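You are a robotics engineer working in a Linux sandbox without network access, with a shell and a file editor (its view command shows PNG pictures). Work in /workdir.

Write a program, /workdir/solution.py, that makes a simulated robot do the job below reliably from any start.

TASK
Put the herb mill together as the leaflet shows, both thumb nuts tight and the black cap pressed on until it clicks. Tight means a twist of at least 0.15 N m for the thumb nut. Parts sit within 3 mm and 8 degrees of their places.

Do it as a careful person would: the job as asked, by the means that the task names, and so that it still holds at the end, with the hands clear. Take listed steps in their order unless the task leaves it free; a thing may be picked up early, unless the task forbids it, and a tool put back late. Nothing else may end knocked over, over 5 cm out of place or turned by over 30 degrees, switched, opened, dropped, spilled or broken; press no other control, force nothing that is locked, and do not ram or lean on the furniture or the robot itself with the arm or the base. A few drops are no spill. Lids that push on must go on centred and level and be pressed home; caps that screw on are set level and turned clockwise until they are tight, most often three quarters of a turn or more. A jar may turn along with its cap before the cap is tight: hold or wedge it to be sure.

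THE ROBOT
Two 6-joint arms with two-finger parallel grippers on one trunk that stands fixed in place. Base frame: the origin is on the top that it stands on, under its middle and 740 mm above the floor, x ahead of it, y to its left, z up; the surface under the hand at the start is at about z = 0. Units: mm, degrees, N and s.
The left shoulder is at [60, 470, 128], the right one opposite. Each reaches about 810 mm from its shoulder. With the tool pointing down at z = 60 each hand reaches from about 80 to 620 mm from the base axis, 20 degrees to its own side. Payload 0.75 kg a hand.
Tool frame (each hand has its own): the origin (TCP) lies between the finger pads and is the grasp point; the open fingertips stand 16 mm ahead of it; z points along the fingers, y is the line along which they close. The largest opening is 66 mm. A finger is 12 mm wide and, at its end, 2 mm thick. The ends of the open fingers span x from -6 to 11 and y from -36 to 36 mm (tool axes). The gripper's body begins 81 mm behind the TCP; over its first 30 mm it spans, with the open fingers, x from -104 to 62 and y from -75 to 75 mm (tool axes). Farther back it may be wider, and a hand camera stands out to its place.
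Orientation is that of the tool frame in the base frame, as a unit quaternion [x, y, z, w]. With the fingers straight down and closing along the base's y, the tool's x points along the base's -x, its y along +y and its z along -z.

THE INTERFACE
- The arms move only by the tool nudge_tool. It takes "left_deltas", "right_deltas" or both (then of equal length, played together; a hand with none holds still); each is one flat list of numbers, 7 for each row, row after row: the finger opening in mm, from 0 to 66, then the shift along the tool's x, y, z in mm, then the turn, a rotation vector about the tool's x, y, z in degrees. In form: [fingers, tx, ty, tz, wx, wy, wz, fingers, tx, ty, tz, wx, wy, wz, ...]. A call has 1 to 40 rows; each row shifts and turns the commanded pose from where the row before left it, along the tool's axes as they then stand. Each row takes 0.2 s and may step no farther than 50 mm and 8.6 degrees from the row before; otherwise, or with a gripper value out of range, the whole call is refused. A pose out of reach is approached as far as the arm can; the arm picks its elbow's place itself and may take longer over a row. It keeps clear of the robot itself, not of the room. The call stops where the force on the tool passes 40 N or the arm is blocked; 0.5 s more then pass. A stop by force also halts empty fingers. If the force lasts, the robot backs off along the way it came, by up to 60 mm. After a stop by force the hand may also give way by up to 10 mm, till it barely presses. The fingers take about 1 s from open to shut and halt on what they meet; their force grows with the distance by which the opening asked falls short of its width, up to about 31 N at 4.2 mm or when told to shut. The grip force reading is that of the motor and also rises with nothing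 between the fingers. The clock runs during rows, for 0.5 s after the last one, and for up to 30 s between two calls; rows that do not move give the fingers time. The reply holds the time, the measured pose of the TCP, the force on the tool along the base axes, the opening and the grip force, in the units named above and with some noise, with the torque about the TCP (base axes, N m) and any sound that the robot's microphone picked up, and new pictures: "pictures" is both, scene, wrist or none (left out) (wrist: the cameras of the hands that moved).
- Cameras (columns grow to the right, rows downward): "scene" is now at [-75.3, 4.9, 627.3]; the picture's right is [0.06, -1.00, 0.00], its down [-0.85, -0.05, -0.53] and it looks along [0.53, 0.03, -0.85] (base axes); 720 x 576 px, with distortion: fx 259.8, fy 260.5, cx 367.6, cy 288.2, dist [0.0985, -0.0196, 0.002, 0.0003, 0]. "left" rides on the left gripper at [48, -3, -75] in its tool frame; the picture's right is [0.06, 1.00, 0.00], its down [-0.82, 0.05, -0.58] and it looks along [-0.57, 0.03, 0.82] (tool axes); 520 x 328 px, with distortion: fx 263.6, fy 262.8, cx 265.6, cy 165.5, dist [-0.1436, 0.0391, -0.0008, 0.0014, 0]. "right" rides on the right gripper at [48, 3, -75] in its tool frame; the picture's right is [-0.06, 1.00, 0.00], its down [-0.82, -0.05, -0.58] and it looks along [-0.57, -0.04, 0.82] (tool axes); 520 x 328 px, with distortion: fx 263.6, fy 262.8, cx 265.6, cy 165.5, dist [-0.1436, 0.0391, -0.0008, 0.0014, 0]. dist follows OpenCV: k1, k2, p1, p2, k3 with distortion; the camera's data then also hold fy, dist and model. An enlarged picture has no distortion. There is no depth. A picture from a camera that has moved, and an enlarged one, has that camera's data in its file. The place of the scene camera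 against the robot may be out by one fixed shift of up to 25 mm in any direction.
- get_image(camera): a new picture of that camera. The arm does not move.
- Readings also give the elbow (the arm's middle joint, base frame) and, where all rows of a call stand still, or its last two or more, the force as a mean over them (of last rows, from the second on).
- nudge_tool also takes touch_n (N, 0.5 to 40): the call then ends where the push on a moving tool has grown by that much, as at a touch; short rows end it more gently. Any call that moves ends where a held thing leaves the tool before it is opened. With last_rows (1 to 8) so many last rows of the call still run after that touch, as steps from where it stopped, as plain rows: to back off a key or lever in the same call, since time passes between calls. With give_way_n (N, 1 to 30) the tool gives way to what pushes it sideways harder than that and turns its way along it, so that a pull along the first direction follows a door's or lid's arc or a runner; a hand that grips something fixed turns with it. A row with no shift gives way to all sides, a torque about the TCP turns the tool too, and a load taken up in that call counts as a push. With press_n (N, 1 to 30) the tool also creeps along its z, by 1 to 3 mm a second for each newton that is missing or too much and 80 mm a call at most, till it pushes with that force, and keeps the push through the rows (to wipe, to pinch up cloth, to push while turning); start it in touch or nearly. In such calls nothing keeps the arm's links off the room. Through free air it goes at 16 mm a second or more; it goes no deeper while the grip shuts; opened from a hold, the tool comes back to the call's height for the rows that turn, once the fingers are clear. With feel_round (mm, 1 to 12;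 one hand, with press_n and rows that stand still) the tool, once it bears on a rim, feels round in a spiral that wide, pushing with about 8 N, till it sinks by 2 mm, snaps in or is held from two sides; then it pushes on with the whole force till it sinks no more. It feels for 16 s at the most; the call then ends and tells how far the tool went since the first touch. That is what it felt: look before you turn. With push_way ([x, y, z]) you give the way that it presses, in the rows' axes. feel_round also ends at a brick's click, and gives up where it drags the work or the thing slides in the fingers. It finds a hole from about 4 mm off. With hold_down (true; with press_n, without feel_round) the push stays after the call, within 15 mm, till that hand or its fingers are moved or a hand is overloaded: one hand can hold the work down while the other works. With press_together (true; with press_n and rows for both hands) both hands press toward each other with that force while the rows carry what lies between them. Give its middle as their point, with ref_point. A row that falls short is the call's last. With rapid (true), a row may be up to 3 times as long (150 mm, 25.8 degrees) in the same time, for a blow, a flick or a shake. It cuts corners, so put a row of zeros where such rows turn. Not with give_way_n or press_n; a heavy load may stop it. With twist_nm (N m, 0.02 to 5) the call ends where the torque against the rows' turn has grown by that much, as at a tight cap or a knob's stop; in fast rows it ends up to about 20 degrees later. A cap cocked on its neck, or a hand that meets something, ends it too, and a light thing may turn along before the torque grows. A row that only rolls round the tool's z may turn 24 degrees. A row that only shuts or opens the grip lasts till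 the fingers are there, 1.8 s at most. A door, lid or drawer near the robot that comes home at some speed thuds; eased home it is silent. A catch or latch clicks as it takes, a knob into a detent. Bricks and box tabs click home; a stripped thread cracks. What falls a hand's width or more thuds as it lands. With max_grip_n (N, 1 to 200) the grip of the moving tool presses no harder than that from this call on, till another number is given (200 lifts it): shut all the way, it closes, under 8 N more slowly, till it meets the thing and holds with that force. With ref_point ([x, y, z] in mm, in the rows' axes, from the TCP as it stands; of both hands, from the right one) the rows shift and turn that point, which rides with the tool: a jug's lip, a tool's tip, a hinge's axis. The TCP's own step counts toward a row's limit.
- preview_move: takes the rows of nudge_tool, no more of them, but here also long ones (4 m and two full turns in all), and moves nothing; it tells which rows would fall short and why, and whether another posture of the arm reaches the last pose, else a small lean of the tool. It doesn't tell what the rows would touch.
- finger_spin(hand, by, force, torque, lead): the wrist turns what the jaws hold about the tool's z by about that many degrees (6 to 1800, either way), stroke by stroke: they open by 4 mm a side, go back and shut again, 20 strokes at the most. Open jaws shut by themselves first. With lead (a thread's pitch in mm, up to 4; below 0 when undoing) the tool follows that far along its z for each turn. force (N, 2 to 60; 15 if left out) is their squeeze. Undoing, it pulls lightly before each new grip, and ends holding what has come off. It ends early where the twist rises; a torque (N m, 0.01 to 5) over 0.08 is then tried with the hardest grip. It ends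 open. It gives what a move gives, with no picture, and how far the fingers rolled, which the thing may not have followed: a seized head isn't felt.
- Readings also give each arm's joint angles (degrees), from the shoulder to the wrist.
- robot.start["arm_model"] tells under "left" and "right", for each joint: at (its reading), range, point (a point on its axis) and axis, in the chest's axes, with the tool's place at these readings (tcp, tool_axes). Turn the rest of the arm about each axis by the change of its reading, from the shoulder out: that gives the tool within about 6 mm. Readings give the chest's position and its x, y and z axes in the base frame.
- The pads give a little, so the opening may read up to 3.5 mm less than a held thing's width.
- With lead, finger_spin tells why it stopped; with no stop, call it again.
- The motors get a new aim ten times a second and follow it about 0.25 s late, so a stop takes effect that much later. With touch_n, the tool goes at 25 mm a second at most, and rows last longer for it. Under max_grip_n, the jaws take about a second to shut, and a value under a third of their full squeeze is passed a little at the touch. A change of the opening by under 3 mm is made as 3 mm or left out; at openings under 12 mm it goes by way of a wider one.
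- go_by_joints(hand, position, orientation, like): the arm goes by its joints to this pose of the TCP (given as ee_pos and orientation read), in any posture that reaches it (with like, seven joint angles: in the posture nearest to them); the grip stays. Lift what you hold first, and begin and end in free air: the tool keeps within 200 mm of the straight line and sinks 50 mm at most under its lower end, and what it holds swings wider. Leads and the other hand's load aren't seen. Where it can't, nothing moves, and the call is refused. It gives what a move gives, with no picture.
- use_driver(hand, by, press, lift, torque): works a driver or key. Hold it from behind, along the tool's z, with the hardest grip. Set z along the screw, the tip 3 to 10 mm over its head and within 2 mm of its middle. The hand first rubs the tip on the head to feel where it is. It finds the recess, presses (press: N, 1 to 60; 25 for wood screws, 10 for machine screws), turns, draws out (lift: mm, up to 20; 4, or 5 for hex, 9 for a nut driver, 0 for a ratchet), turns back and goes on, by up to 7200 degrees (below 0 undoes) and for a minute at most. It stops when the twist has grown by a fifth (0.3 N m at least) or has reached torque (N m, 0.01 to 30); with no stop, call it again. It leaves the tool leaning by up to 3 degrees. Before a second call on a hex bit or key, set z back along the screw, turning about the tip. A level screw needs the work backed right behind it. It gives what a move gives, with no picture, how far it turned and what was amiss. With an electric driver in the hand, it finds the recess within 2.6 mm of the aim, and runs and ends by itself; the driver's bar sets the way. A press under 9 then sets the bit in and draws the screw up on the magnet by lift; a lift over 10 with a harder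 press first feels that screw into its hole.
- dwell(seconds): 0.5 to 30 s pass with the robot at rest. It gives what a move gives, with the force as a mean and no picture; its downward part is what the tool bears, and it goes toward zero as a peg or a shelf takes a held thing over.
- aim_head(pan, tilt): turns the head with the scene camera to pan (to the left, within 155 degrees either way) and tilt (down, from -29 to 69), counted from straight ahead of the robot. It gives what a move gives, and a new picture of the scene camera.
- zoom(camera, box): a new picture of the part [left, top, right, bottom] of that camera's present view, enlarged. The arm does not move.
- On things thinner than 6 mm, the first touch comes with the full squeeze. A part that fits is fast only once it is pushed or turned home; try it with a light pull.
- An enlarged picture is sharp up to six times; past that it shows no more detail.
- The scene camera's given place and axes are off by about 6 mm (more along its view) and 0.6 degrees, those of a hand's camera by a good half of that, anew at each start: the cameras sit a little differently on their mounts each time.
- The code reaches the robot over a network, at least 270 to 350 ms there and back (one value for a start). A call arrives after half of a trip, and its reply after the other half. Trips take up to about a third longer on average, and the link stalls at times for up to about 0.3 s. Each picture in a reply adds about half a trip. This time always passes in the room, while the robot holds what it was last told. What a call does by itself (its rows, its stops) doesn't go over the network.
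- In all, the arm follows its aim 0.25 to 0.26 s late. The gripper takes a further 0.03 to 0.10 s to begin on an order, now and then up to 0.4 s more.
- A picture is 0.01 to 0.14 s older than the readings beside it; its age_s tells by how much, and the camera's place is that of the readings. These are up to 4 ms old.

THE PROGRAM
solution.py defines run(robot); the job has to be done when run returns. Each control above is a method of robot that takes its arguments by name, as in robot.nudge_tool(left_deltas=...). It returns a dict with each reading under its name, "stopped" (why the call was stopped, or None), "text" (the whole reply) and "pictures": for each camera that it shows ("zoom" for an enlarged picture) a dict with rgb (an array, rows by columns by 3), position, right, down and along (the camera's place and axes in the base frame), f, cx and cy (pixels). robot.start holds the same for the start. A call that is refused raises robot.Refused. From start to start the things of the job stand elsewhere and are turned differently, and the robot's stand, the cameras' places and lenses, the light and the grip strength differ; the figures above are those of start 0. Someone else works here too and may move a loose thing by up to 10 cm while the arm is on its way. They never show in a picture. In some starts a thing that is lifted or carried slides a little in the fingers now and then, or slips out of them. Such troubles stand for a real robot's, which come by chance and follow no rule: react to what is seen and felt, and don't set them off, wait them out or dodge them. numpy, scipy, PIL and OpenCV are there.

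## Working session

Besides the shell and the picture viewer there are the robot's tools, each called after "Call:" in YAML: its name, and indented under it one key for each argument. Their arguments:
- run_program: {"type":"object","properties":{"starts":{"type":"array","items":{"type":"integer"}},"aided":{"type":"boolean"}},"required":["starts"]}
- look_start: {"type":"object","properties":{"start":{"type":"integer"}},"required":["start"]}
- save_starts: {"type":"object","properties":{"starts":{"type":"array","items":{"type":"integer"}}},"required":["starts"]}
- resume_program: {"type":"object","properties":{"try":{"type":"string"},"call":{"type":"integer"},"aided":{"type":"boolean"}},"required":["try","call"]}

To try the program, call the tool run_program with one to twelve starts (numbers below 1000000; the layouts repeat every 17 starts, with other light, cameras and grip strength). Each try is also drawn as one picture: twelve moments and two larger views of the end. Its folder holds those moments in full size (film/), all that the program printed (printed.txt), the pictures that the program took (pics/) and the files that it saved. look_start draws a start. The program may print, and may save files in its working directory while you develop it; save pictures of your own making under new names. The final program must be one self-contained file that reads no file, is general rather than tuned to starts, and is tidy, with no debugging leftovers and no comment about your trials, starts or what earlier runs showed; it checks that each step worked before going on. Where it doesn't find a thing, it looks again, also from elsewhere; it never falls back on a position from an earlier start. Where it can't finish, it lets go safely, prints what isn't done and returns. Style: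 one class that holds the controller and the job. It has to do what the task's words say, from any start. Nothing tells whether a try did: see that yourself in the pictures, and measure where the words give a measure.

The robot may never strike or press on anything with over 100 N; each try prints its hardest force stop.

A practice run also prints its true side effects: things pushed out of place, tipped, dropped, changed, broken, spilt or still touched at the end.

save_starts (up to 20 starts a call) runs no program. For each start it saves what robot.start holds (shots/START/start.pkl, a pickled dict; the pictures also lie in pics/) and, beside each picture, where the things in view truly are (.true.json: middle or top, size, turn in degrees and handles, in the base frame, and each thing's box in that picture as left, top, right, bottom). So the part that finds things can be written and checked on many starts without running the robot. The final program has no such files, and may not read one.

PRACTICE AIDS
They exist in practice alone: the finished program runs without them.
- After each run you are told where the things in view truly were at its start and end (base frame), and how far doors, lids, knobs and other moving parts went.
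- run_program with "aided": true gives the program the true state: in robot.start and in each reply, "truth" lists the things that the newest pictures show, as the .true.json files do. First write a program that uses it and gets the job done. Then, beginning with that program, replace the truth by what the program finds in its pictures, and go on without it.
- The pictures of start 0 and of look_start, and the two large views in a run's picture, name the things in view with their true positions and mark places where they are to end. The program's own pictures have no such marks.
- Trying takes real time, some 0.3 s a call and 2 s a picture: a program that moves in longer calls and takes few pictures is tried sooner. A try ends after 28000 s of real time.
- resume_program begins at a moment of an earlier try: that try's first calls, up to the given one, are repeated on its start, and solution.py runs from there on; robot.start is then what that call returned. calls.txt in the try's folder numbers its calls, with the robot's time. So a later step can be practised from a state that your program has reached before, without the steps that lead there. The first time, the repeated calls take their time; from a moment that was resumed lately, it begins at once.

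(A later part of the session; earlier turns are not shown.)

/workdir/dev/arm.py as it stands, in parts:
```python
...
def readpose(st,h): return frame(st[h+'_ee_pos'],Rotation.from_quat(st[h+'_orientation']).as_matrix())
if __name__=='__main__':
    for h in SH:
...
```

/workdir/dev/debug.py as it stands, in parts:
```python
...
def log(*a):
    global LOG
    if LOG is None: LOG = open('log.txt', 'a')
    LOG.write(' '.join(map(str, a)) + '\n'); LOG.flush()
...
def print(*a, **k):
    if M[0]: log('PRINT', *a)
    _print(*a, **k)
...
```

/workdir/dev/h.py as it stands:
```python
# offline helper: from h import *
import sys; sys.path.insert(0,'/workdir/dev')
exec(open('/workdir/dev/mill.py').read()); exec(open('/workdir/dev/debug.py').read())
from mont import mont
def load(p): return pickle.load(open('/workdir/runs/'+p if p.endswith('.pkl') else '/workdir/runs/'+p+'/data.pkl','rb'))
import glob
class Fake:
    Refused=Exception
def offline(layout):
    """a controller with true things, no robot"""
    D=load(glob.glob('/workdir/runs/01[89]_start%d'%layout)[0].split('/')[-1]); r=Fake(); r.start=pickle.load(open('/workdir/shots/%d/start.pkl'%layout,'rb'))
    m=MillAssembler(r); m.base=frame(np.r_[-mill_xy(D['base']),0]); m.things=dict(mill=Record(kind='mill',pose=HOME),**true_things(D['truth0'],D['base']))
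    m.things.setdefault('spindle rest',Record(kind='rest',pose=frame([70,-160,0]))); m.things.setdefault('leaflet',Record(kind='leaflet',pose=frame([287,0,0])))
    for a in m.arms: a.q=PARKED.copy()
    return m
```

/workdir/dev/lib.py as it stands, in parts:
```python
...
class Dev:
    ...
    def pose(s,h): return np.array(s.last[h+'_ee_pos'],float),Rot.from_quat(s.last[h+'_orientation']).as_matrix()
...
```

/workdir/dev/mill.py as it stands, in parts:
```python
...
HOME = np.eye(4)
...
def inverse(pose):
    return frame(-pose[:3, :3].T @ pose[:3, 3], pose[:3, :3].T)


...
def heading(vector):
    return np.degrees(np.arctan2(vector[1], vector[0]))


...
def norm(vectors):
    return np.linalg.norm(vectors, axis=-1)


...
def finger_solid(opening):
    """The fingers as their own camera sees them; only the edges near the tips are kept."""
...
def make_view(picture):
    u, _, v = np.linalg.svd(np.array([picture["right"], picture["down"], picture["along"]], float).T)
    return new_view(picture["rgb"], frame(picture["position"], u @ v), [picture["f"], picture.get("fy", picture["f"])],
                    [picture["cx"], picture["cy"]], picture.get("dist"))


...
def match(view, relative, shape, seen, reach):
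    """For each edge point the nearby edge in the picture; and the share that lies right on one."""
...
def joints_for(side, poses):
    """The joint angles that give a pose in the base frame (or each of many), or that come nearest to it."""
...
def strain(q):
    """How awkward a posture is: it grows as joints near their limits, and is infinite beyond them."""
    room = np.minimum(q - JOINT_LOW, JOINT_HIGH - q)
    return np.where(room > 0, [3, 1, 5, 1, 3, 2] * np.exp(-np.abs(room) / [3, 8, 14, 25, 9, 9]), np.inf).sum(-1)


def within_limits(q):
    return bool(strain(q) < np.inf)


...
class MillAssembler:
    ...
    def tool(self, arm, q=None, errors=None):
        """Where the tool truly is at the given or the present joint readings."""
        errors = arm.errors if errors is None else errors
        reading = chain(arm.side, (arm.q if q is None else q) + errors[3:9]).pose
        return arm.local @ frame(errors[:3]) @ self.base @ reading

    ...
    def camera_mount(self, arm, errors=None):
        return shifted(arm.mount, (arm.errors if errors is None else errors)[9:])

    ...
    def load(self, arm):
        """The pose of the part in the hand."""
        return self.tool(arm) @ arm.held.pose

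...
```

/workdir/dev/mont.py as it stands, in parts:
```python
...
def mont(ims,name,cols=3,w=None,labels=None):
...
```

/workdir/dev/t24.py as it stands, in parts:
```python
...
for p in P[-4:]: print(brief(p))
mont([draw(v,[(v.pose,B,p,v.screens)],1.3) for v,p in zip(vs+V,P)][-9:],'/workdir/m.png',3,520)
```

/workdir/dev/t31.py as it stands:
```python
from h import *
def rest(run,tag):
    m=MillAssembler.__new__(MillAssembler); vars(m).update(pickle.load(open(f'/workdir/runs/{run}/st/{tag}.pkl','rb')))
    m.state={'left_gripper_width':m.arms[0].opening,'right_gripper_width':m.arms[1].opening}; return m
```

```bash
cd /workdir/dev; cat > t39.py <<'E'
from t31 import *
import json,re
def views(run):
    """hand views of the searches in a run: (call, view, m)"""
    tags=sorted((int(re.sub(r'\D','',os.path.basename(p))),p) for p in glob.glob(f'/workdir/runs/{run}/st/stock*.pkl'))
    return tags
def view_of(m,run,n):
    f=glob.glob(f'/workdir/runs/{run}/pics/{n:03d}_*.json')[0]; d=json.load(open(f)); d['rgb']=np.array(Image.open(f[:-5]+'.png').convert('RGB'))
    v=make_view(d)
    if v.pose[2,3]>600: v.pose=m.head_error@v.pose; return v
    best=None
    for a in m.arms:
        q=joints_for(a.side,v.pose@inverse(a.mount)); 
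        if abs(heading(np.r_[1,0]))==0 and within_limits(q) and (best is None or strain(q)<best[0]): best=(strain(q),a,q)
    side=d.get('camera')
    _,a,q=best; a.local=HOME
    v.pose=m.tool(a,q)@m.camera_mount(a); v.screens=[(finger_solid(66),m.tool(a,q))]; v.side=a.side; return v
if __name__=='__main__':
    print(json.load(open('/workdir/runs/052_start0/pics/200_zoom.json')).keys())
    ims=[];labs=[]
    for s in (0,1,2,4,5,9,10):
        for l in open(f'/workdir/runs/052_start{s}/log.txt'):
            mm=re.match(r' #(\d+) FOUND (cap|first nut|collar) by hand q ([\d.]+).*?\[(.*?)\] t([\d.]+).*true \[(.*?)\] t(\d+)',l)
            if mm and norm(np.array(mm.group(4).split(),float)[:2]-np.array(mm.group(6).split(),float)[:2])<20:
                n=int(mm.group(1)); im=np.array(Image.open(glob.glob(f'/workdir/runs/052_start{s}/pics/{n:03d}_*.png')[0]).convert('RGB'))
                h,w=im.shape[:2]; ims.append(im[:,w//2-h//2:w//2+h//2]); labs.append(f'{s}#{n} {mm.group(2)} t{mm.group(5)} true {mm.group(7)}')
    mont(ims[:32],'/workdir/m.png',8,200,labs)
E
python3 t39.py
```

```text
Traceback (most recent call last):
  File "/workdir/dev/t39.py", line 19, in <module>
    print(json.load(open('/workdir/runs/052_start0/pics/200_zoom.json')).keys())
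                    ~~~~^^^^^^^^^^^^^^^^^^^^^^^^^^^^^^^^^^^^^^^^^^^^^^^
FileNotFoundError: [Errno 2] No such file or directory: '/workdir/runs/052_start0/pics/200_zoom.json'
```

View /workdir/m.png

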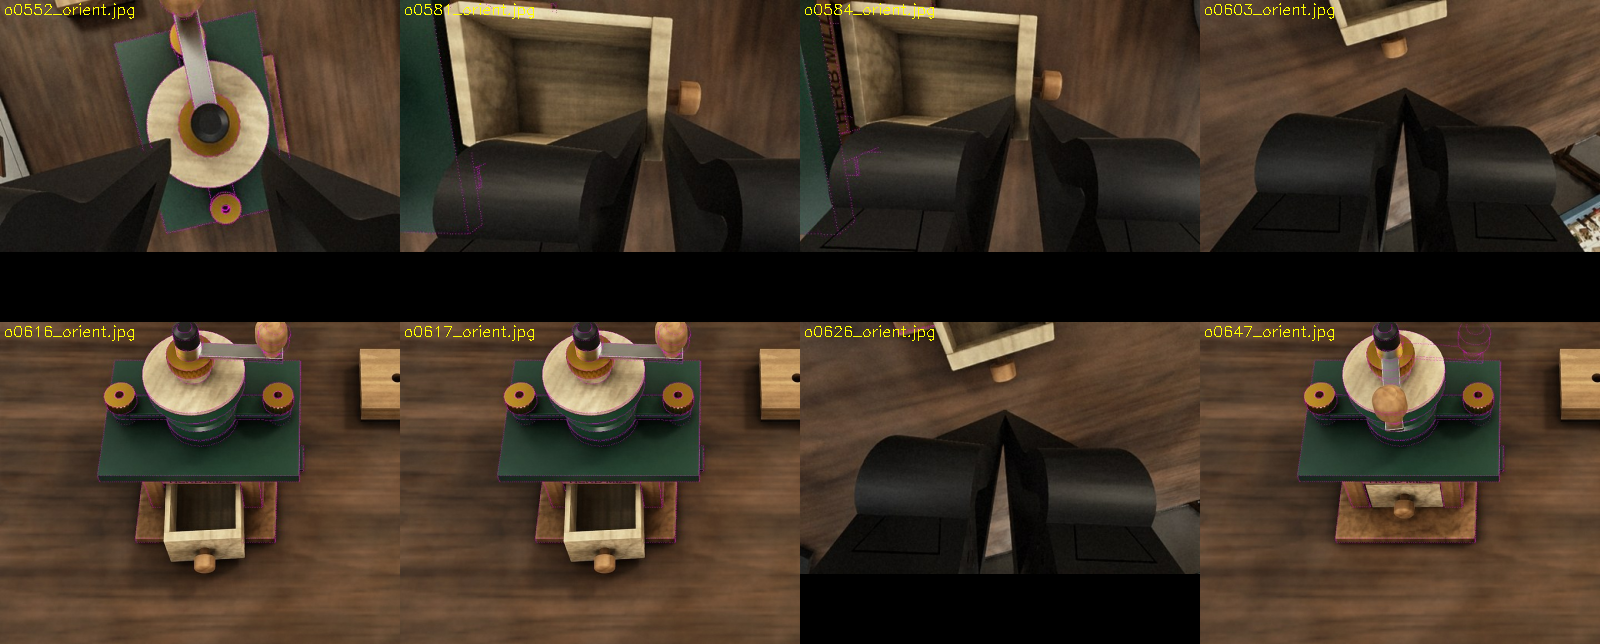

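```bash
cd /workdir/dev; wc -l src/*.py; ls; ls ../runs | tail -30
```

```text
   188 src/10_geometry.py
   239 src/20_shapes.py
   267 src/30_vision.py
    82 src/40_arm.py
   420 src/50_controller.py
   151 src/60_finding.py
   357 src/70_handling.py
    85 src/80_job.py
   145 src/85_rest.py
   119 src/90_run.py
  2053 total
__pycache__
a.txt
arm.py
b.txt
ba.py
ba0.py
ba2.py
build.py
core.py
debug.py
e.py
ed.py
h.py
kin.py
lib.py
mill.py
mm.py
models.py
mon.sh
mon.txt
mont.py
mv.pkl
mv2.pkl
mv3.pkl
parts0.pkl
parts0.py
src
src_043
src_046
src_051
src_052
t1.py
t10.py
t11.py
t12.py
t13.py
t14.py
t15.py
t16.py
t17.py
t18.py
t19.py
t2.py
t20.py
t21.py
t22.py
t23.py
t24.py
t25.py
t26.py
t3.py
t30.py
t31.py
t32.py
t33.py
t34.py
t35.py
t36.py
t37.py
t38.py
t39.py
t4.py
t5.py
t6.py
t7.py
t8.py
t9.py
x1.py
x10.py
x11.py
x12.py
x13.py
x2.py
x3.py
x4.py
x5.py
x6.py
x7.py
x8.py
x9.py
046_start23
046_start26
046_start27
046_start28
046_start29
046_start30
047_start24
048_start25
049_start19
050_start19
051_start31
051_start32
051_start33
051_start34
051_start35
051_start36
051_start37
051_start38
051_start39
051_start40
051_start45
051_start47
052_start0
052_start1
052_start10
052_start12
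052_start2
052_start4
052_start5
052_start9
```

```bash
cd /workdir/dev; cat src/60_finding.py src/90_run.py
```

```text
    # ------------------------------------------------------ finding parts

    def survey(self, fallen=False):
        """Find the leaflet and the loose parts, if need be the fallen ones too, with the head's camera."""
        for arm in self.arms:
            self.park(arm)
        if "leaflet" not in self.things:
            self.find_leaflet()
        corners = [(x, y * side, z) for x, y in ((-50, 340), (170, 520), (640, 520)) for side in (1, -1) for z in (0, 70)]
        tiles = self.panorama(None, carry(self.base, corners), 3, 2)
        fine = mosaic(tiles, 1000)
        for name in self.loose():
            if not self.recognise(fine, name, 4):
                del self.things[name]
        self.search(mosaic(tiles, 450), fine, self.base[:2, 3] + [-40, -520], self.base[:2, 3] + [620, 520], fallen)

    def find_leaflet(self):
        close = self.look(None, block(100, 380, -330, 380, 0, 270).reshape(-1, 3), 0)
        stances = [upright([0, 0, 0], yaw) for yaw in range(-24, 25, 4)]
        found = max((refine(close, "leaflet", pose, [], (15, 15, 1, 0.2, 0.2, 5), (14, 10, 7, 5, 3, 2)) for pose in
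                     candidates(mosaic([close], 200), "leaflet", np.array([170, -180]), np.array([400, 220]), stances, 6)),
                    key=lambda trial: trial.quality)
        if found.quality < 0.6:
            raise Trouble("the leaflet's stand was not found, so the hands cannot keep clear of it")
        self.things["leaflet"] = found

    def loose(self):
        return [name for name in self.things if name in KIND and name not in self.fitted]

    def missing(self):
        held = [arm.held.name for arm in self.arms if arm.held]
        return [name for name in KIND if name not in self.things and name not in held]

    def recognise(self, view, name, reach):
        """Whether a thing shows at about its known place; the place is updated."""
        thing = self.things[name]
        others = self.in_the_way(view, thing.pose[:3, 3], [name])
        found = refine(view, thing.kind, polish(view, thing.kind, thing.pose, reach, 3, others).pose, others,
                       reaches=(3, 2, 2, 1.5))
        if found.share > 0.4 and found.quality > LIKENESS[thing.kind] - 0.05:
            thing.pose = raised(found.pose, (thing.pose - found.pose)[2, 3])
        return found.share < 0.4 or found.quality > LIKENESS[thing.kind] - 0.05

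    def search(self, coarse, fine, low, high, fallen, level=0.0):
        """Look for all that is missing at a level between two corners, in two scales of one picture."""
        cover(coarse, carry(self.base, TRUNK[TRUNK[:, 2] < 170]), 12)
        for shape, pose in fine.screens:
            cover(coarse, carry(pose, surface(shape, 2)), 2)
        for thing in self.things.values():
            cover(coarse, carry(thing.pose, CLOUDS[thing.kind]), SPACING[thing.kind])
        by_hand = bool(fine.screens)
        spread = (6, 6, 2.5 if by_hand else 0.6, *[3 if by_hand and fallen else 0.3] * 2, 6)
        for name in self.missing():
            kind, found, room = KIND[name], [], self.surroundings()
            for stance in stances(kind) if fallen and name in ORDER else [HOME]:
                rough = []
                poses = [upright(UP * level, yaw) @ stance for yaw in range(0, period(kind, stance) or 1, 12)]
                for pose in candidates(coarse, kind, low, high, poses, 16):
                    pose = pose if level else self.grounded(pose, fine.pose[:3, 3])
                    rough.append(polish(fine, kind, pose, 6, 8, self.in_the_way(fine, pose[:3, 3])))
                for start in sorted(rough, key=lambda trial: -trial.score)[:5]:
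                    trial = refine(fine, kind, start.pose, self.in_the_way(fine, start.pose[:3, 3]), spread,
                                   (7, 5, 3, 2, 2, 1.5) if by_hand else (3, 2, 2, 1.5))
                    trial.pose = raised(trial.pose, (start.pose - trial.pose)[2, 3])
                    cloud = carry(trial.pose, CLOUDS[kind])
                    inside = (room.tree.query(cloud)[0] < 3) & (cloud[:, 2] > cloud[:, 2].min() + 3.5)
                    if self.believable(trial) and inside.mean() < 0.12:
                        found.append(trial)
            if found:
                self.things[name] = max(found, key=lambda trial: trial.quality + 0.2 * trial.share)
                cover(coarse, carry(self.things[name].pose, CLOUDS[kind]), SPACING[kind])

    def believable(self, trial):
        doubts = sum(norm(trial.pose[:3, 3] - place) < 8 for place in self.vacant)
        return trial.share > 0.45 and trial.quality > LIKENESS[trial.kind] + 0.08 * doubts

    @staticmethod
    def grounded(pose, eye):
        """The pose, moved toward the eye up onto the mill's foot if it stands there."""
        higher = frame((eye - pose[:3, 3]) * FLOOR / eye[2]) @ pose
        return higher if -78 < higher[0, 3] < 56 and abs(higher[1, 3]) < 56 else pose

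    def search_mill(self, name):
        """Look for a part in its place on the mill, and over it."""
        kind, view = KIND[name], self.orient(None)
        others, rough = [(self.assembly(), HOME)], []
        shifts = np.concatenate([grid(3, 1.5) + UP * rise for rise in np.arange(0, SEATS[kind][1][0] + 3, 1.5)])
        places = np.unique([seat.pose[:3, 3] for seat in self.seats(name)], axis=0)
        for place, yaw in product(places, range(0, PERIOD.get(kind, 1), 8)):
            scores = sweep(view, view.pose, SHAPES[kind], upright(place, yaw), shifts, 2, others, 150)
            rough += [(scores[k], upright(place + shifts[k], yaw)) for k in np.argsort(-scores)[:3]]
        found = max((refine(view, kind, pose, others, (1.5, 1.5, 2, 5, 5, 5)) for _, pose in
                     sorted(rough, key=lambda trial: -trial[0])[:6]), key=lambda trial: trial.quality)
        if self.believable(found):
            self.things[name] = found

    def search_slot(self, name):
        """Look how deep the box is in its slot, if it is there."""
        view, others = self.orient(None, carry(slot(-10), CLOUDS["box"])), [(self.assembly(), HOME)]
        rough, shifts = [], grid(3, 1)
        for depth, yaw in product(range(-8, 89, 6), (-4, 0, 4)):
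            pose = slot(depth) @ upright([0, 0, 0], yaw)
            scores = sweep(view, view.pose, SHAPES["box"], pose, shifts, 2, others, 150)
            rough.append((scores.max(), frame(shifts[scores.argmax()]) @ pose))
        found = max((refine(view, "box", pose, others, (2, 1.5, 1, 1, 2, 2)) for _, pose in
                     sorted(rough, key=lambda trial: -trial[0])[:6]), key=lambda trial: trial.quality)
        self.things.pop(name, None)
        if found.quality > 0.68:
            self.things[name] = found

    def search_by_hand(self, point, reach, fallen):
        """Look for all that is missing round a point, at its level, with a hand's camera. Returns whether it could."""
        def blind(q):
            eye = (self.tool(arm, q) @ arm.mount)[:3, 3]
            spots = point + grid(reach, reach / 4) + UP * 8
            return np.mean(hidden(self.assembly(), eye, spots) | hidden(SHAPES["leaflet"], *(
                carry(inverse(self.things["leaflet"].pose), p) for p in (eye, spots)))) + 0.03 * strain(q)

        for arm in self.arms[::1 if point[1] >= 0 else -1]:
            postures = [q for q in self.vantages(arm, point, 150 + 1.5 * max(reach, 60), (-30, -15, 0, 15, 30), 25)
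                        if self.tool(arm, q)[2, 3] > point[2] + 125]
            if postures:
                self.park(self.other(arm))
                self.set_fingers(arm, 66)
                self.travel(arm, min(postures, key=blind))
                view = self.look(arm, point + grid(reach, reach), 15)
                self.search(mosaic([view], 190), view, point[:2] - reach, point[:2] + reach, fallen, point[2])
                return True
        return False

    def examine(self, name):
        """Look from close by at a part on the table, to tell for sure how it lies."""
        thing = self.things.pop(name)
        cloud = carry(thing.pose, CLOUDS[thing.kind])
        middle = cloud.mean(0) * [1, 1, 0]
        if cloud[:, 2].min() > 12 or not self.search_by_hand(middle, 15 + norm(cloud[:, :2] - middle[:2]).max(), True):
            self.things[name] = thing
        elif name not in self.things:
            self.vacant.append(thing.pose[:3, 3])

    def find_all(self, fallen=False):
        """Look for the missing parts with the hands' cameras: round the mill first, then all over the table."""
        near = [((100, 50, 0), 100), ((100, -50, 0), 100), ((0, 110, 0), 100), ((0, -110, 0), 100)]
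        near += [((0, y, PLATE), 52) for y in (40, -40) if fallen]
        far = [(np.r_[self.base[:2, 3] + (x, y), 0], 100)
               for x in (380, 220, 530, 60) for y in (100, -100, 280, -280, 440, -440)]
        for spots in (near, far):
            for spot, reach in sorted(spots, key=lambda entry: norm(entry[0] - self.last_held)):
                if set(self.missing()) & set(ORDER):
                    self.search_by_hand(np.array(spot, float), reach, fallen)

    # ------------------------------------------------------ the whole job

    def put_back(self, arm):
        """Put the held part on a free spot of the table, or else where it was taken from."""
        held = arm.held
        self.lift(arm)
        grasp = Record(pose=inverse(held.pose), opening=held.grasp.opening, cost=0)
        stops = [seat_at(upright(spot, yaw) @ stance @ twin, cost=rank / 10 + slant(stance) / 10)
                 for stance in resting(held.kind, held.origin) for rank, spot in enumerate(self.free_spots(held.name)[:60])
                 for yaw in range(0, 360 if period(held.kind, stance) else 1, 30) for twin in twins(held.kind)]
        poses = [hold.seat.pose for hold in self.holds(held.name, stops, [grasp]) if hold.arm is arm]
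        self.put_down(arm, poses[0] if poses else held.origin)

    def withdraw(self, arm):
        """Draw the empty hand back from what it is near, and raise it over all that may lie on the table."""
        room = self.surroundings()
        if self.clearance(arm, arm.q, room) < 15:
            self.let_go(arm, min(self.width(arm) + 6, 66) if arm.opening < self.width(arm) - 1.5 else arm.opening)
        start, path = self.tool(arm), []
        least = min(self.clearance(arm, arm.q, room), 8) - 1
        for rise in range(10, round(150 - start[2, 3]), 10):
            path.append(self.joints(arm, raised(start, rise)))
            if self.clearance(arm, path[-1], room) < least:
                path.pop()
                break
        if path:
            self.follow(arm, path, free=False)

    def clear_hands(self):
        """Put down whatever is held, and park both arms."""
        for arm in self.arms:
            if arm.held and self.width(arm) < arm.held.grasp.width / 2:
                arm.held = None
            for _ in range(3):
                if arm.held:
                    with suppress(Trouble):
                        self.put_back(arm)
            if arm.held:
                self.let_go(arm, arm.held.grasp.opening)
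            if np.abs(arm.q - PARKED).max() > 4:
                self.withdraw(arm)
                self.park(arm)

    def take_stock(self, name):
        """Find all loose parts anew, and see whether the one in work has come to sit in its place."""
        self.clear_hands()
        if name == "box" and (name not in self.things or in_slot(self.things[name].pose, -10)):
            self.search_slot(name)
        known = dict(self.things)
        self.survey(fallen=True)
        for part in self.loose():
            if part in ORDER and self.things[part] is not known.get(part) or part == name != "box":
                self.examine(part)
        if name not in self.things and name != "box":
            for arm in self.arms:
                self.park(arm)
            self.search_mill(name)
        self.find_all(fallen=True)
        if name in self.things and KIND[name] not in ("nut", "box") and (name != "cap" or self.snapped):
            pose = self.things[name].pose
            seat = min((seat.pose for seat in self.seats(name)), key=lambda seat: norm(difference(pose, seat)))
            if norm((pose - seat)[:3, 3]) < 5:
                with suppress(Trouble):
                    self.confirm(None, name, seat)

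    def persist(self, task, step):
        """Carry out a step, starting it afresh where something goes wrong."""
        hopeless = 0
        for attempt in range(ATTEMPTS):
            try:
                return step(attempt > 0)
            except (Trouble, self.robot.Refused, ValueError, LookupError) as trouble:
                print(f"Attempt {attempt + 1} to {task} failed: {trouble}.")
                hopeless += isinstance(trouble, Stuck)
                if hopeless == 3:
                    break
        raise Trouble(f"it was not possible to {task}")

    def prepare(self, again):
        """Find the mill and the parts, and get to know the arms."""
        if "mill" not in self.things:
            self.find_mill()
        elif again:
            self.clear_hands()
        self.survey()
        for arm in self.arms:
            if len(arm.sightings) < 4:
                self.calibrate(arm)
                self.park(arm)
        self.find_all()

    def fit_part(self, name, again):
        if again or name not in self.things:
            self.take_stock(name)
        if name not in self.things:
            raise Stuck(f"the {name} is nowhere to be seen")
        if name not in self.fitted:
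            {"nut": self.screw_on, "cap": self.press_on, "box": self.slide_in}.get(KIND[name], self.set_on)(name)

    def assemble(self):
        self.persist("find the mill and its parts", self.prepare)
        for name in ORDER:
            self.persist(f"fit the {name}", partial(self.fit_part, name))
        self.persist("point the crank as in the leaflet", self.point_crank)

    def work(self):
        try:
            self.assemble()
            print("The herb mill is put together.")
        except Trouble as trouble:
            undone = [name for name in ORDER if name not in self.fitted]
            print(f"Giving up: {trouble}. Parts not fitted: {', '.join(undone) or 'none'}.")
        with suppress(Trouble, self.robot.Refused):
            self.clear_hands()


def run(robot):
    MillAssembler(robot).work()
```

```bash
cd /workdir/dev; cat src/10_geometry.py src/20_shapes.py
```

```text
"""Put the herb mill together with two soft arms, guided by their cameras.

Things are found by fitting edge models of them to the pictures. All poses are
4 x 4 matrices in the mill's frame: the origin lies on the table under the
spindle, x points away from the robot and z up. Units are mm, degrees and N.
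"""
import re
from contextlib import suppress
from functools import lru_cache, partial
from itertools import product
from types import SimpleNamespace as Record

import cv2
import numpy as np
from scipy.optimize import least_squares
from scipy.spatial import ConvexHull, cKDTree
from scipy.spatial.transform import Rotation

AHEAD, LEFT, UP = np.eye(3)
HOME = np.eye(4)


# ------------------------------------------------------------------ poses

def turn(vector):
    return cv2.Rodrigues(np.radians(np.asarray(vector, float)))[0]


def rotvec(pose):
    return Rotation.from_matrix(pose[:3, :3]).as_rotvec(degrees=True)


def frame(place=(0, 0, 0), axes=None):
    pose = np.eye(4)
    pose[:3, 3] = place
    if axes is not None:
        pose[:3, :3] = axes
    return pose


def upright(place, yaw=0.0):
    return frame(place, turn(UP * yaw))


def inverse(pose):
    return frame(-pose[:3, :3].T @ pose[:3, 3], pose[:3, :3].T)


def carry(pose, points):
    return np.asarray(points, float) @ pose[:3, :3].T + pose[:3, 3]


def shifted(pose, change):
    """The pose moved by change[:3] and turned about its origin by change[3:]."""
    return frame(pose[:3, 3] + change[:3], turn(change[3:6]) @ pose[:3, :3])


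def difference(pose, other):
    """The change that takes the other pose to this one."""
    return np.r_[pose[:3, 3] - other[:3, 3], rotvec(pose @ inverse(other))]


def raised(pose, height):
    return frame(UP * height) @ pose


def pointing(yaw, lean):
    """Tool axes with the fingers down, leaning forward in the direction yaw."""
    return turn(UP * yaw) @ turn([0, -lean, 0]) @ np.diag([-1.0, 1.0, -1.0])


def heading(vector):
    return np.degrees(np.arctan2(vector[1], vector[0]))


def slant(pose):
    return np.degrees(np.arccos(np.clip(pose[2, 2], -1, 1)))


def wrap(angle, period=360):
    return (angle + period / 2) % period - period / 2


def norm(vectors):
    return np.linalg.norm(vectors, axis=-1)


def unit(vectors):
    return vectors / (norm(vectors)[..., None] + 1e-12)


# ----------------------------------------------------------------- shapes
# A loft is a stack of closed rings of corners; a solid is a set of lofts.

def lathe(profile, at=(0, 0), sides=40, phase=0):
    angle = np.radians(phase + np.arange(sides) * 360 / sides)
    return np.array([np.c_[at[0] + r * np.cos(angle), at[1] + r * np.sin(angle), np.full(sides, z)]
                     for r, z in profile])


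def oblong(x0, x1, y0, y1, z):
    return [(x0, y0, z), (x1, y0, z), (x1, y1, z), (x0, y1, z)]


def closed(*rings):
    rings = np.array(rings, float)
    ends = [np.tile(ring.mean(0), (len(ring), 1)) for ring in (rings[0], rings[-1])]
    return np.array([ends[0], *rings, ends[1]])


def prism(corners, z0, z1):
    return closed(*[np.c_[corners, np.full(len(corners), z)] for z in (z0, z1)])


def block(x0, x1, y0, y1, z0, z1):
    return closed(oblong(x0, x1, y0, y1, z0), oblong(x0, x1, y0, y1, z1))


def tongue(start, end, radius):
    """The outline of a strip along x with a round end."""
    angle = np.linspace(-np.pi / 2, np.pi / 2, 11)
    return np.r_[np.c_[end + radius * np.cos(angle), radius * np.sin(angle)],
                 [(start, radius), (start, -radius)]]


def mirrored(loft):
    return (loft * [1, -1, 1])[:, ::-1]


def solid(lofts, spacing=1.0, counts=None):
    """The faces of the lofts, and points along their edges with the normals to both sides."""
    faces, normals, edges = [], [], []
    for rings in lofts:
        beside = np.roll(rings, -1, 1)
        quads = np.stack([rings[:-1], beside[:-1], beside[1:], rings[1:]], 2)
        normal = unit(np.cross(quads[:, :, 2] - quads[:, :, 0], quads[:, :, 3] - quads[:, :, 1]))
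        first = normal[-1:] if np.allclose(rings[0], rings[-1]) else -normal[:1]
        faces.append(quads.reshape(-1, 4, 3))
        normals.append(normal.reshape(-1, 3))
        for ends, other in ((beside[:-1], np.r_[first, normal[:-1]]), (rings[1:], np.roll(normal, 1, 1))):
            edges.append(np.stack([rings[:-1], ends, other, normal], 2).reshape(-1, 4, 3))
    edges = np.concatenate(edges)
    length = norm(edges[:, 1] - edges[:, 0])
    bend = np.sum(edges[:, 2] * edges[:, 3], 1)
    if counts is None:
        counts = np.maximum(1, np.round(length / spacing)).astype(int) * ((length > 1e-6) & (bend < 0.99999))
    index = np.repeat(np.arange(len(edges)), counts)
    share = (np.arange(len(index)) - (np.cumsum(counts) - counts)[index] + 0.5) / counts[index]
    start, end, left, right = edges[index].transpose(1, 0, 2)
    return Record(faces=np.concatenate(faces), normals=np.concatenate(normals), counts=counts,
                  points=start + (end - start) * share[:, None], along=unit(end - start),
                  left=left, right=right, crease=bend[index] < 0.88, length=length[index] / counts[index])


def merged(solids):
    """Solids, each at its pose, as one."""
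    whole = Record(**{field: np.concatenate([getattr(shape, field) for shape, _ in solids])
                      for field in ("crease", "length")})
    for field in ("faces", "points", "normals", "along", "left", "right"):
        setattr(whole, field, np.concatenate([
            getattr(shape, field) @ pose[:3, :3].T + pose[:3, 3] * (field in ("faces", "points"))
            for shape, pose in solids]))
    return whole


def surface(shape, spacing=3.0):
    """Points spread over the faces of a solid."""
    points = []
    for a, b, c, d in shape.faces:
        u, v = (np.linspace(0, 1, 2 + int(max(norm(p), norm(q)) / spacing))
                for p, q in ((b - a, c - d), (d - a, c - b)))
        near, far = a + u[:, None] * (b - a), d + u[:, None] * (c - d)
        points.append((near + v[:, None, None] * (far - near)).reshape(-1, 3))
    points = np.concatenate(points)
    return points[np.unique(np.round(points / spacing * 1.2), axis=0, return_index=True)[1]]


def hidden(shape, eye, points):
    """Which of the points the solid hides from the eye."""
    front = np.sum((eye - shape.faces[:, 0]) * shape.normals, 1) > 0
    faces, normals, rays = (a.astype(np.float32) for a in
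                            (shape.faces[front] - eye, shape.normals[front], points - eye))
    hit = rays @ normals.T - np.sum(faces[:, 0] * normals, 1) < -0.25
    for k in range(4):
        hit &= rays @ np.cross(faces[:, k], faces[:, (k + 1) % 4]).T <= 1e-3
    return hit.any(1)


# ------------------------------------------------- the mill and its parts

STUD_Y, SPINDLE_TOP, FLOOR, PLATE = 60.0, 168.0, 7.0, 67.1
ORDER = ["spindle", "ring", "hopper", "first nut", "second nut", "lid", "collar", "crank", "cap", "box"]
KIND = {"hopper": "hopper", "box": "box", "lid": "lid", "spindle rest": "rest", "crank": "crank", "ring": "ring",
        "spindle": "spindle", "collar": "collar", "first nut": "nut", "second nut": "nut", "cap": "cap"}
LIKENESS = {"hopper": 0.7, "box": 0.72, "lid": 0.68, "rest": 0.74, "crank": 0.73, "ring": 0.7, "spindle": 0.73,
            "collar": 0.73, "nut": 0.74, "cap": 0.82}      # the least share of a thing's edges that must fit


def mill_lofts():
    corner = np.arctan2(76, 54)
    angle = np.r_[np.linspace(-corner, corner, 13)[:-1], np.linspace(corner, np.pi - corner, 9)[:-1]]
    ways = np.c_[np.cos(np.r_[angle, angle + np.pi]), np.sin(np.r_[angle, angle + np.pi])]
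    rim = 1 / np.max(np.abs(ways) / [54, 76], 1)[:, None]
    plate = np.array([np.c_[ways * r, np.full(len(ways), z)] for r, z in (
        (19.5, 57.9), (rim, 57.9), (rim, 67.1), (27.9, 67.1), (27.9, 74.5), (24.5, 74.5), (23.5, 73.5),
        (23.5, 67.4), (19.5, 67.4), (19.5, 57.9))])
    wall = block(-49.5, 50, 30.1, 44.7, 6.5, 57.9)
    stud = lathe([(8.6, 67.1), (8.1, 75.3), (3.1, 75.3), (3.1, 87.4), (2.5, 88), (0, 88)], (0, STUD_Y), 24)
    return [plate, wall, mirrored(wall), stud, mirrored(stud), block(-77.9, 55.8, -56, 56, 0, 6.5),
            block(-11.9, 11.9, -78.2, 78.2, 0, 2.1), block(-49.5, -39, -30.1, 30.1, 48, 57.9),
            lathe([(9.3, 50), (9.3, 67.8), (5.6, 67.8), (3.8, 66), (3.8, 50)], sides=32)]


def spindle_lofts():
    return [lathe([(0, 0), (2.7, 0), (3.7, 1), (3.7, 15.1), (14.9, 15.1), (6.1, 35.4), (4.8, 35.4), (4.8, 92.6),
                   (4.1, 93.4), (0, 93.4)], sides=32),
            lathe([(4.5, 93.4), (4.5, 105.1), (3, 106.4), (0, 106.4)], sides=6, phase=30),
            lathe([(3, 106.4), (3, 114), (2, 115), (0, 115)], sides=24)]


def hopper_lofts():
    ear = prism(tongue(25, STUD_Y, 9.55), 0, 5.9)
    hole = lathe([(3.21, 5.91), (3.2, 5.91), (3.2, 0)], (STUD_Y, 0), 20)
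    bridge = block(9.3, 34, -2.8, 2.8, 42, 45.7)
    return [lathe([(25, 0), (28.1, 0), (28.1, 12.1), (20.7, 12.4), (36.1, 35.9), (36.1, 48), (33.1, 48),
                   (33.1, 35.9), (17.7, 12.4), (25, 0)]),
            lathe([(4.9, 36), (10.3, 36), (10.3, 48), (4.9, 48), (4.9, 36)], sides=24),
            *[loft * [s, s, 1] for loft in (ear, hole, bridge) for s in (1, -1)]]


def crank_lofts():
    return [lathe([(0, 0), (9.1, 0), (9.1, 12), (0, 12)], sides=32), block(7, 65.2, -5.6, 5.6, 0.1, 3.1),
            lathe([(4.56, 12.01), (4.55, 12.01), (4.55, 9)], sides=6, phase=30),
            lathe([(5.9, 3.1), (5.9, 8.6), (10.85, 17.3), (10.85, 28), (6, 33), (0, 33)], (57.6, 0), 32)]


def box_lofts():
    def ring(front, back, side, cut, z):
        return [(front, -side, z), (back - 2.3 * cut, -side, z), (back, cut - side, z), (back, side - cut, z),
                (back - 2.3 * cut, side, z), (front, side, z)]

    knob = lathe([(0, -52.5), (7.1, -52.5), (7.7, -51.9), (7.7, -42.6), (3.8, -42.6), (3.8, -35.5)], (0, 20), 20)
    return [closed(*[ring(-35.5, 52.5, 29, 2.6, z) for z in (0, 38)],
                   *[ring(-27.3, 46.6, 24.9, 0.1, z) for z in (38, 4.8)]), knob[..., [2, 0, 1]]]


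def leaflet_lofts():
    return [closed(oblong(-96, -93, -210, 210, 1), oblong(53, 56, -210, 210, 265)), block(-90, 96, -210, 210, 0, 2)]


LOFTS = {
    "mill": mill_lofts(), "leaflet": leaflet_lofts(), "spindle": spindle_lofts(), "hopper": hopper_lofts(),
    "crank": crank_lofts(), "box": box_lofts(),
    "rest": [block(-32, 32, -32, 32, 0, 22), lathe([(4.51, 22.01), (4.5, 22.01), (4.5, 17)])],
    "ring": [lathe([(16.5, 0), (23, 0), (23, 19), (22, 20), (17.4, 20), (12.9, 11.8), (16.5, 0)])],
    "nut": [lathe([(3.2, 0), (7.2, 0), (7.2, 4.3), (11.6, 4.3), (11.6, 14), (3.2, 14), (3.2, 0)])],
    "lid": [lathe([(5.2, 0), (37, 0), (37, 3), (12.1, 3), (12.1, 15), (5.2, 15), (5.2, 0)])],
    "collar": [lathe([(5.15, 0), (16.3, 0), (16.3, 10), (6.3, 10), (5.15, 8.8), (5.15, 0)])],
    "cap": [lathe([(0, 0), (8.8, 0), (8.8, 11.4), (5, 15), (0, 15)])],
}
SHAPES = {kind: solid(lofts, {"mill": 1.5, "leaflet": 4}.get(kind, 1)) for kind, lofts in LOFTS.items()}
SPACING = {kind: {"mill": 4.5, "leaflet": 10}.get(kind, 3) for kind in SHAPES}
CLOUDS = {kind: surface(shape, SPACING[kind]) for kind, shape in SHAPES.items()}
# For each part that is held about its axis: the width there, the height of the grip from above and from
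# below, the lowest height for the fingertips, and the best lean of the hand (below 0 its camera is on top).
GRIPS = {"spindle": (9.6, 66, 66, 45, 24), "ring": (46, 15, 4, 8.6, 16), "hopper": (20.6, 43.5, 6, 36, -16),
         "nut": (23.2, 9, 7.5, 3.5, 0), "lid": (24.2, 10, 7, 4.4, -24), "collar": (33.3, 6.5, 3.5, 1.4, -24),
         "crank": (16, 7.5, 4, 1.6, -24), "cap": (17.5, 8, 3.5, 2, -24)}
# The height of each part in its place, and the heights above that at which it meets a hole or a pin.
SEATS = {"spindle": (52.7, [15.1]), "ring": (67.5, [100, 7]), "hopper": (76, [56, 12]), "nut": (82, [6]),
         "lid": (124, [44]), "collar": (139, [29]), "crank": (149, [19, 10]), "cap": (161, [7])}
BOX_DEPTH = 88.0    # how far the box goes into the mill
KNOB = np.array([-53.0, 0.0, 20.0])     # the end of the box's knob
CRANK_KNOB = np.array([57.6, 0.0, 22.6])    # the middle of the crank's knob
STROKE = 40.0       # how far the fingers can turn a nut beside the hopper
TWIST = 0.22        # N m that a nut has to withstand; 0.15 counts as tight
PERIOD = {"box": 360, "crank": 360, "leaflet": 360, "hopper": 180, "rest": 90}     # of the looks of what is not round


# ------------------------------------------------------------ the gripper

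def finger_rings(opening, thickness):
    return np.array([[(-33, 7, -54), (36, 7, -54), (36, 21, -54), (-33, 21, -54)],
                     [(-15.6, 3.1, -14), (15.5, 3.1, -14), (15.5, thickness[0], -14), (-15.6, thickness[1], -14)],
                     [(-4.5, 0, 16), (5.7, 0, 16), (5.7, thickness[2], 16), (-4.5, thickness[2], 16)]]
                    ) + [0, opening / 2, 0]


def finger_solid(opening):
    """The fingers as their own camera sees them; only the edges near the tips are kept."""
    finger = closed(*finger_rings(opening, (5.7, 14.9, 0.55)))
    shape = solid([finger, mirrored(finger)], 0.7)
    near = shape.points[:, 2] > -13.9
    for field in ("points", "along", "left", "right", "crease", "length"):
        setattr(shape, field, getattr(shape, field)[near])
    return shape


@lru_cache(maxsize=None)
def hand_hull(opening):
    """Six-sided blocks that enclose the hand, as planes in the tool's frame; its body has room to spare."""
    rings = finger_rings(opening, (11.5, 11.5, 2))
    finger = [closed(*rings[:2]), closed(*rings[1:]), block(-28, 28, opening / 2, opening / 2 + 28, -76, -52)]
    lofts = [*finger, *map(mirrored, finger), block(-41, 39, -78, 78, -112, -70), block(30, 71, -17, 17, -107, -69),
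             block(-113, -30, -28, 28, -159, -95), block(-43, 43, -41, 41, -240, -112)]
    shape = solid(lofts, 1000)
    keep = np.tile(np.isin(np.arange(12), (0, 4, 5, 6, 7, 8)), len(lofts))
    normals = shape.normals[keep]
    return Record(normals=normals.astype(np.float32),
                  corners=np.concatenate([loft[1:3].reshape(-1, 3) for loft in lofts]),
                  levels=np.max(shape.faces[keep] @ normals[..., None], (1, 2)).astype(np.float32))


def hull_gap(hull, pose, cloud):
    """How far the hull, at the pose, keeps from the points."""
    points = (cloud - pose[:3, 3].astype(np.float32)) @ pose[:3, :3].astype(np.float32)
    points = points[np.all((points > hull.corners.min(0) - 30) & (points < hull.corners.max(0) + 30), 1)]
    heights = hull.normals @ points.T - hull.levels[:, None]
    return float(heights.reshape(len(heights) // 6, 6, -1).max(1).min(initial=30))


def slot(depth):
    """The box's pose with its rear end this far into the mill."""
    return frame([depth - 102, 0, FLOOR])


def in_slot(pose, depth):
    """Whether a box in this pose is in its slot, at least so deep."""
    return slot(depth)[0, 3] < pose[0, 3] < 0 and abs(pose[1, 3]) < 8 and abs(heading(pose[:3, 0])) < 12 and slant(pose) < 12


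def gripping(place, axes, past):
    """The tool's pose with the fingertips this far past a place."""
    return frame(place + axes[:, 2] * (past - 16), axes)


def touching_knob(axes):
    """The pose, in the box's frame, in which the shut fingers touch the end of its knob.

    Fingers that lean toward it lie against it with their sides, so that their thin tips do not dig in.
    """
    tool = gripping(KNOB, axes, np.clip(4 + 28 * axes[0, 2], 3, 13.5))
    while hull_gap(hand_hull(0), tool, CLOUDS["box"]) < 0:
        tool = frame([-1, 0, 0]) @ tool
    return tool


def seat_at(pose, *passes, cost=0):
    return Record(pose=pose, passes=passes, cost=cost)


def period(kind, pose):
    """The turn on the table after which a thing looks the same again; 0 if every turn does."""
    return PERIOD.get(kind, 0) if abs(pose[2, 2]) > 0.98 else 360


def twins(kind):
    """The turns about its own axis that leave a round part as it is."""
    return np.array([HOME] if kind in PERIOD else [upright([0, 0, 0], yaw) for yaw in range(0, 360, 15)])


@lru_cache(maxsize=None)
def stances(kind):
    """The poses in which a part can rest on the table and that look unlike each other, the upright one first."""
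    found, cloud = [HOME], CLOUDS[kind]
    faces = np.unique(ConvexHull(SHAPES[kind].faces.reshape(-1, 3)).equations.round(4), axis=0)
    heights = -(faces[:, :3] @ cloud.mean(0) + faces[:, 3])
    for face, height in sorted(zip(faces, heights), key=lambda entry: entry[1]):
        foot, down = cloud.mean(0) + height * face[:3], unit(face[:3])
        if kind not in PERIOD:
            down = np.array([norm(down[:2]), 0, down[2]])
        axes = turn([0, 180 - slant(frame(axes=np.tile(down, (3, 1)))), 0]) @ turn(UP * -heading(down))
        if np.all(faces[:, :3] @ foot + faces[:, 3] < 0.02) and all(axes[2] @ other[2, :3] < 0.95 for other in found):
            found.append(frame(UP * -(cloud @ axes[2]).min(), axes))
    return [stance for stance in found if stance[2, 3] < 54 and (kind != "collar" or slant(stance) < 170)]


def resting(kind, pose):
    """The steady stances to put a part down in that lead no farther from upright than its pose is."""
    if kind == "spindle":       # it topples from its tip
        return stances(kind)[1:]
    return [stance for stance in stances(kind)
            if slant(stance) < slant(pose) + 20 and (70 < slant(stance) < 100 or abs(stance[2, 2]) > 0.85)]


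def box_grasps(fallen):
    """Grasps across the box, and on its front wall."""
    for lean, yaw in product(range(-175, 176, 7), (0, 180)):
        steep = max(0, min(abs(lean), 180 - abs(lean)) - 40) / 15
        if abs(lean) < 65:
            yield from ((gripping([x, 0, 26], pointing(yaw, lean), 8), 58, 66, steep) for x in (-28, -16))
            yield from ((gripping([-31.4, y, 34.5], pointing(yaw + 90, lean), 4), 8.2, 20, 2 + steep) for y in (-14, 0, 14))
        elif fallen:
            yield gripping([-16, 0, 12], pointing(yaw, lean), 6), 58, 66, steep


def round_grasps(kind, fallen):
    """Grasps across a part's axis; to right a fallen part, also from its side and from below."""
    width, above, below, floor, best = GRIPS[kind]
    yaws = {"crank": range(30, 360, 60), "hopper": range(0, 360, 15)}.get(kind, [0])    # the crank's hub has six flats
    ways = [(range(0, 57, 8), yaws, width, UP * above, above - floor)]
    if fallen:
        ways += [((48, 56) * (floor > 2), yaws, width, UP * above, above - 1.5),
                 ((90,), yaws, width, UP * (above + below) / 2, np.inf),
                 ((116, 124, 132, 140, 160, 180), yaws, 56.2 if kind == "hopper" else width, UP * below,
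                  min(CLOUDS[kind][:, 2].max() - below - 1.5, 9))]
    if fallen and kind == "crank":
        ways += [(range(0, 181, 12), range(0, 360, 30), 21.7, CRANK_KNOB, 9)]
    for leans, yaws, width, place, room in ways:
        for lean, yaw in product(leans, yaws):
            across, along = np.sin(np.radians(lean)), abs(np.cos(np.radians(lean)))
            past = min((room - 5.7 * across) / along,
                       max((width / 2 - 1.5 - 5.7 * along) / across, 4) if across > 0.7 else 16)
            for way in {lean, -lean}:
                yield (gripping(place, pointing(yaw, way), past), width, min(width + 14, 66),
                       min(abs(way - best), 80) / 20 + (lean > 45) + 0.2 * max(0, 4 - past))


@lru_cache(maxsize=None)
def grasps(kind, fallen=False):
    """The ways to hold a part: the tool's pose in the part's frame, the width held and the opening before."""
    cloud, usable = CLOUDS[kind].astype(np.float32), []
    for pose, width, opening, cost in box_grasps(fallen) if kind == "box" else round_grasps(kind, fallen):
        if all(hull_gap(hand_hull(opening), pose @ frame(UP * -back), cloud) > 0.8 for back in (0, 12, 25)):
            cramped = max(0, 6 - hull_gap(hand_hull(opening + 2), raised(pose, 5), cloud))
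            usable.append(Record(pose=pose, width=width, opening=opening, cost=cost + 0.5 * cramped))
    return usable
```

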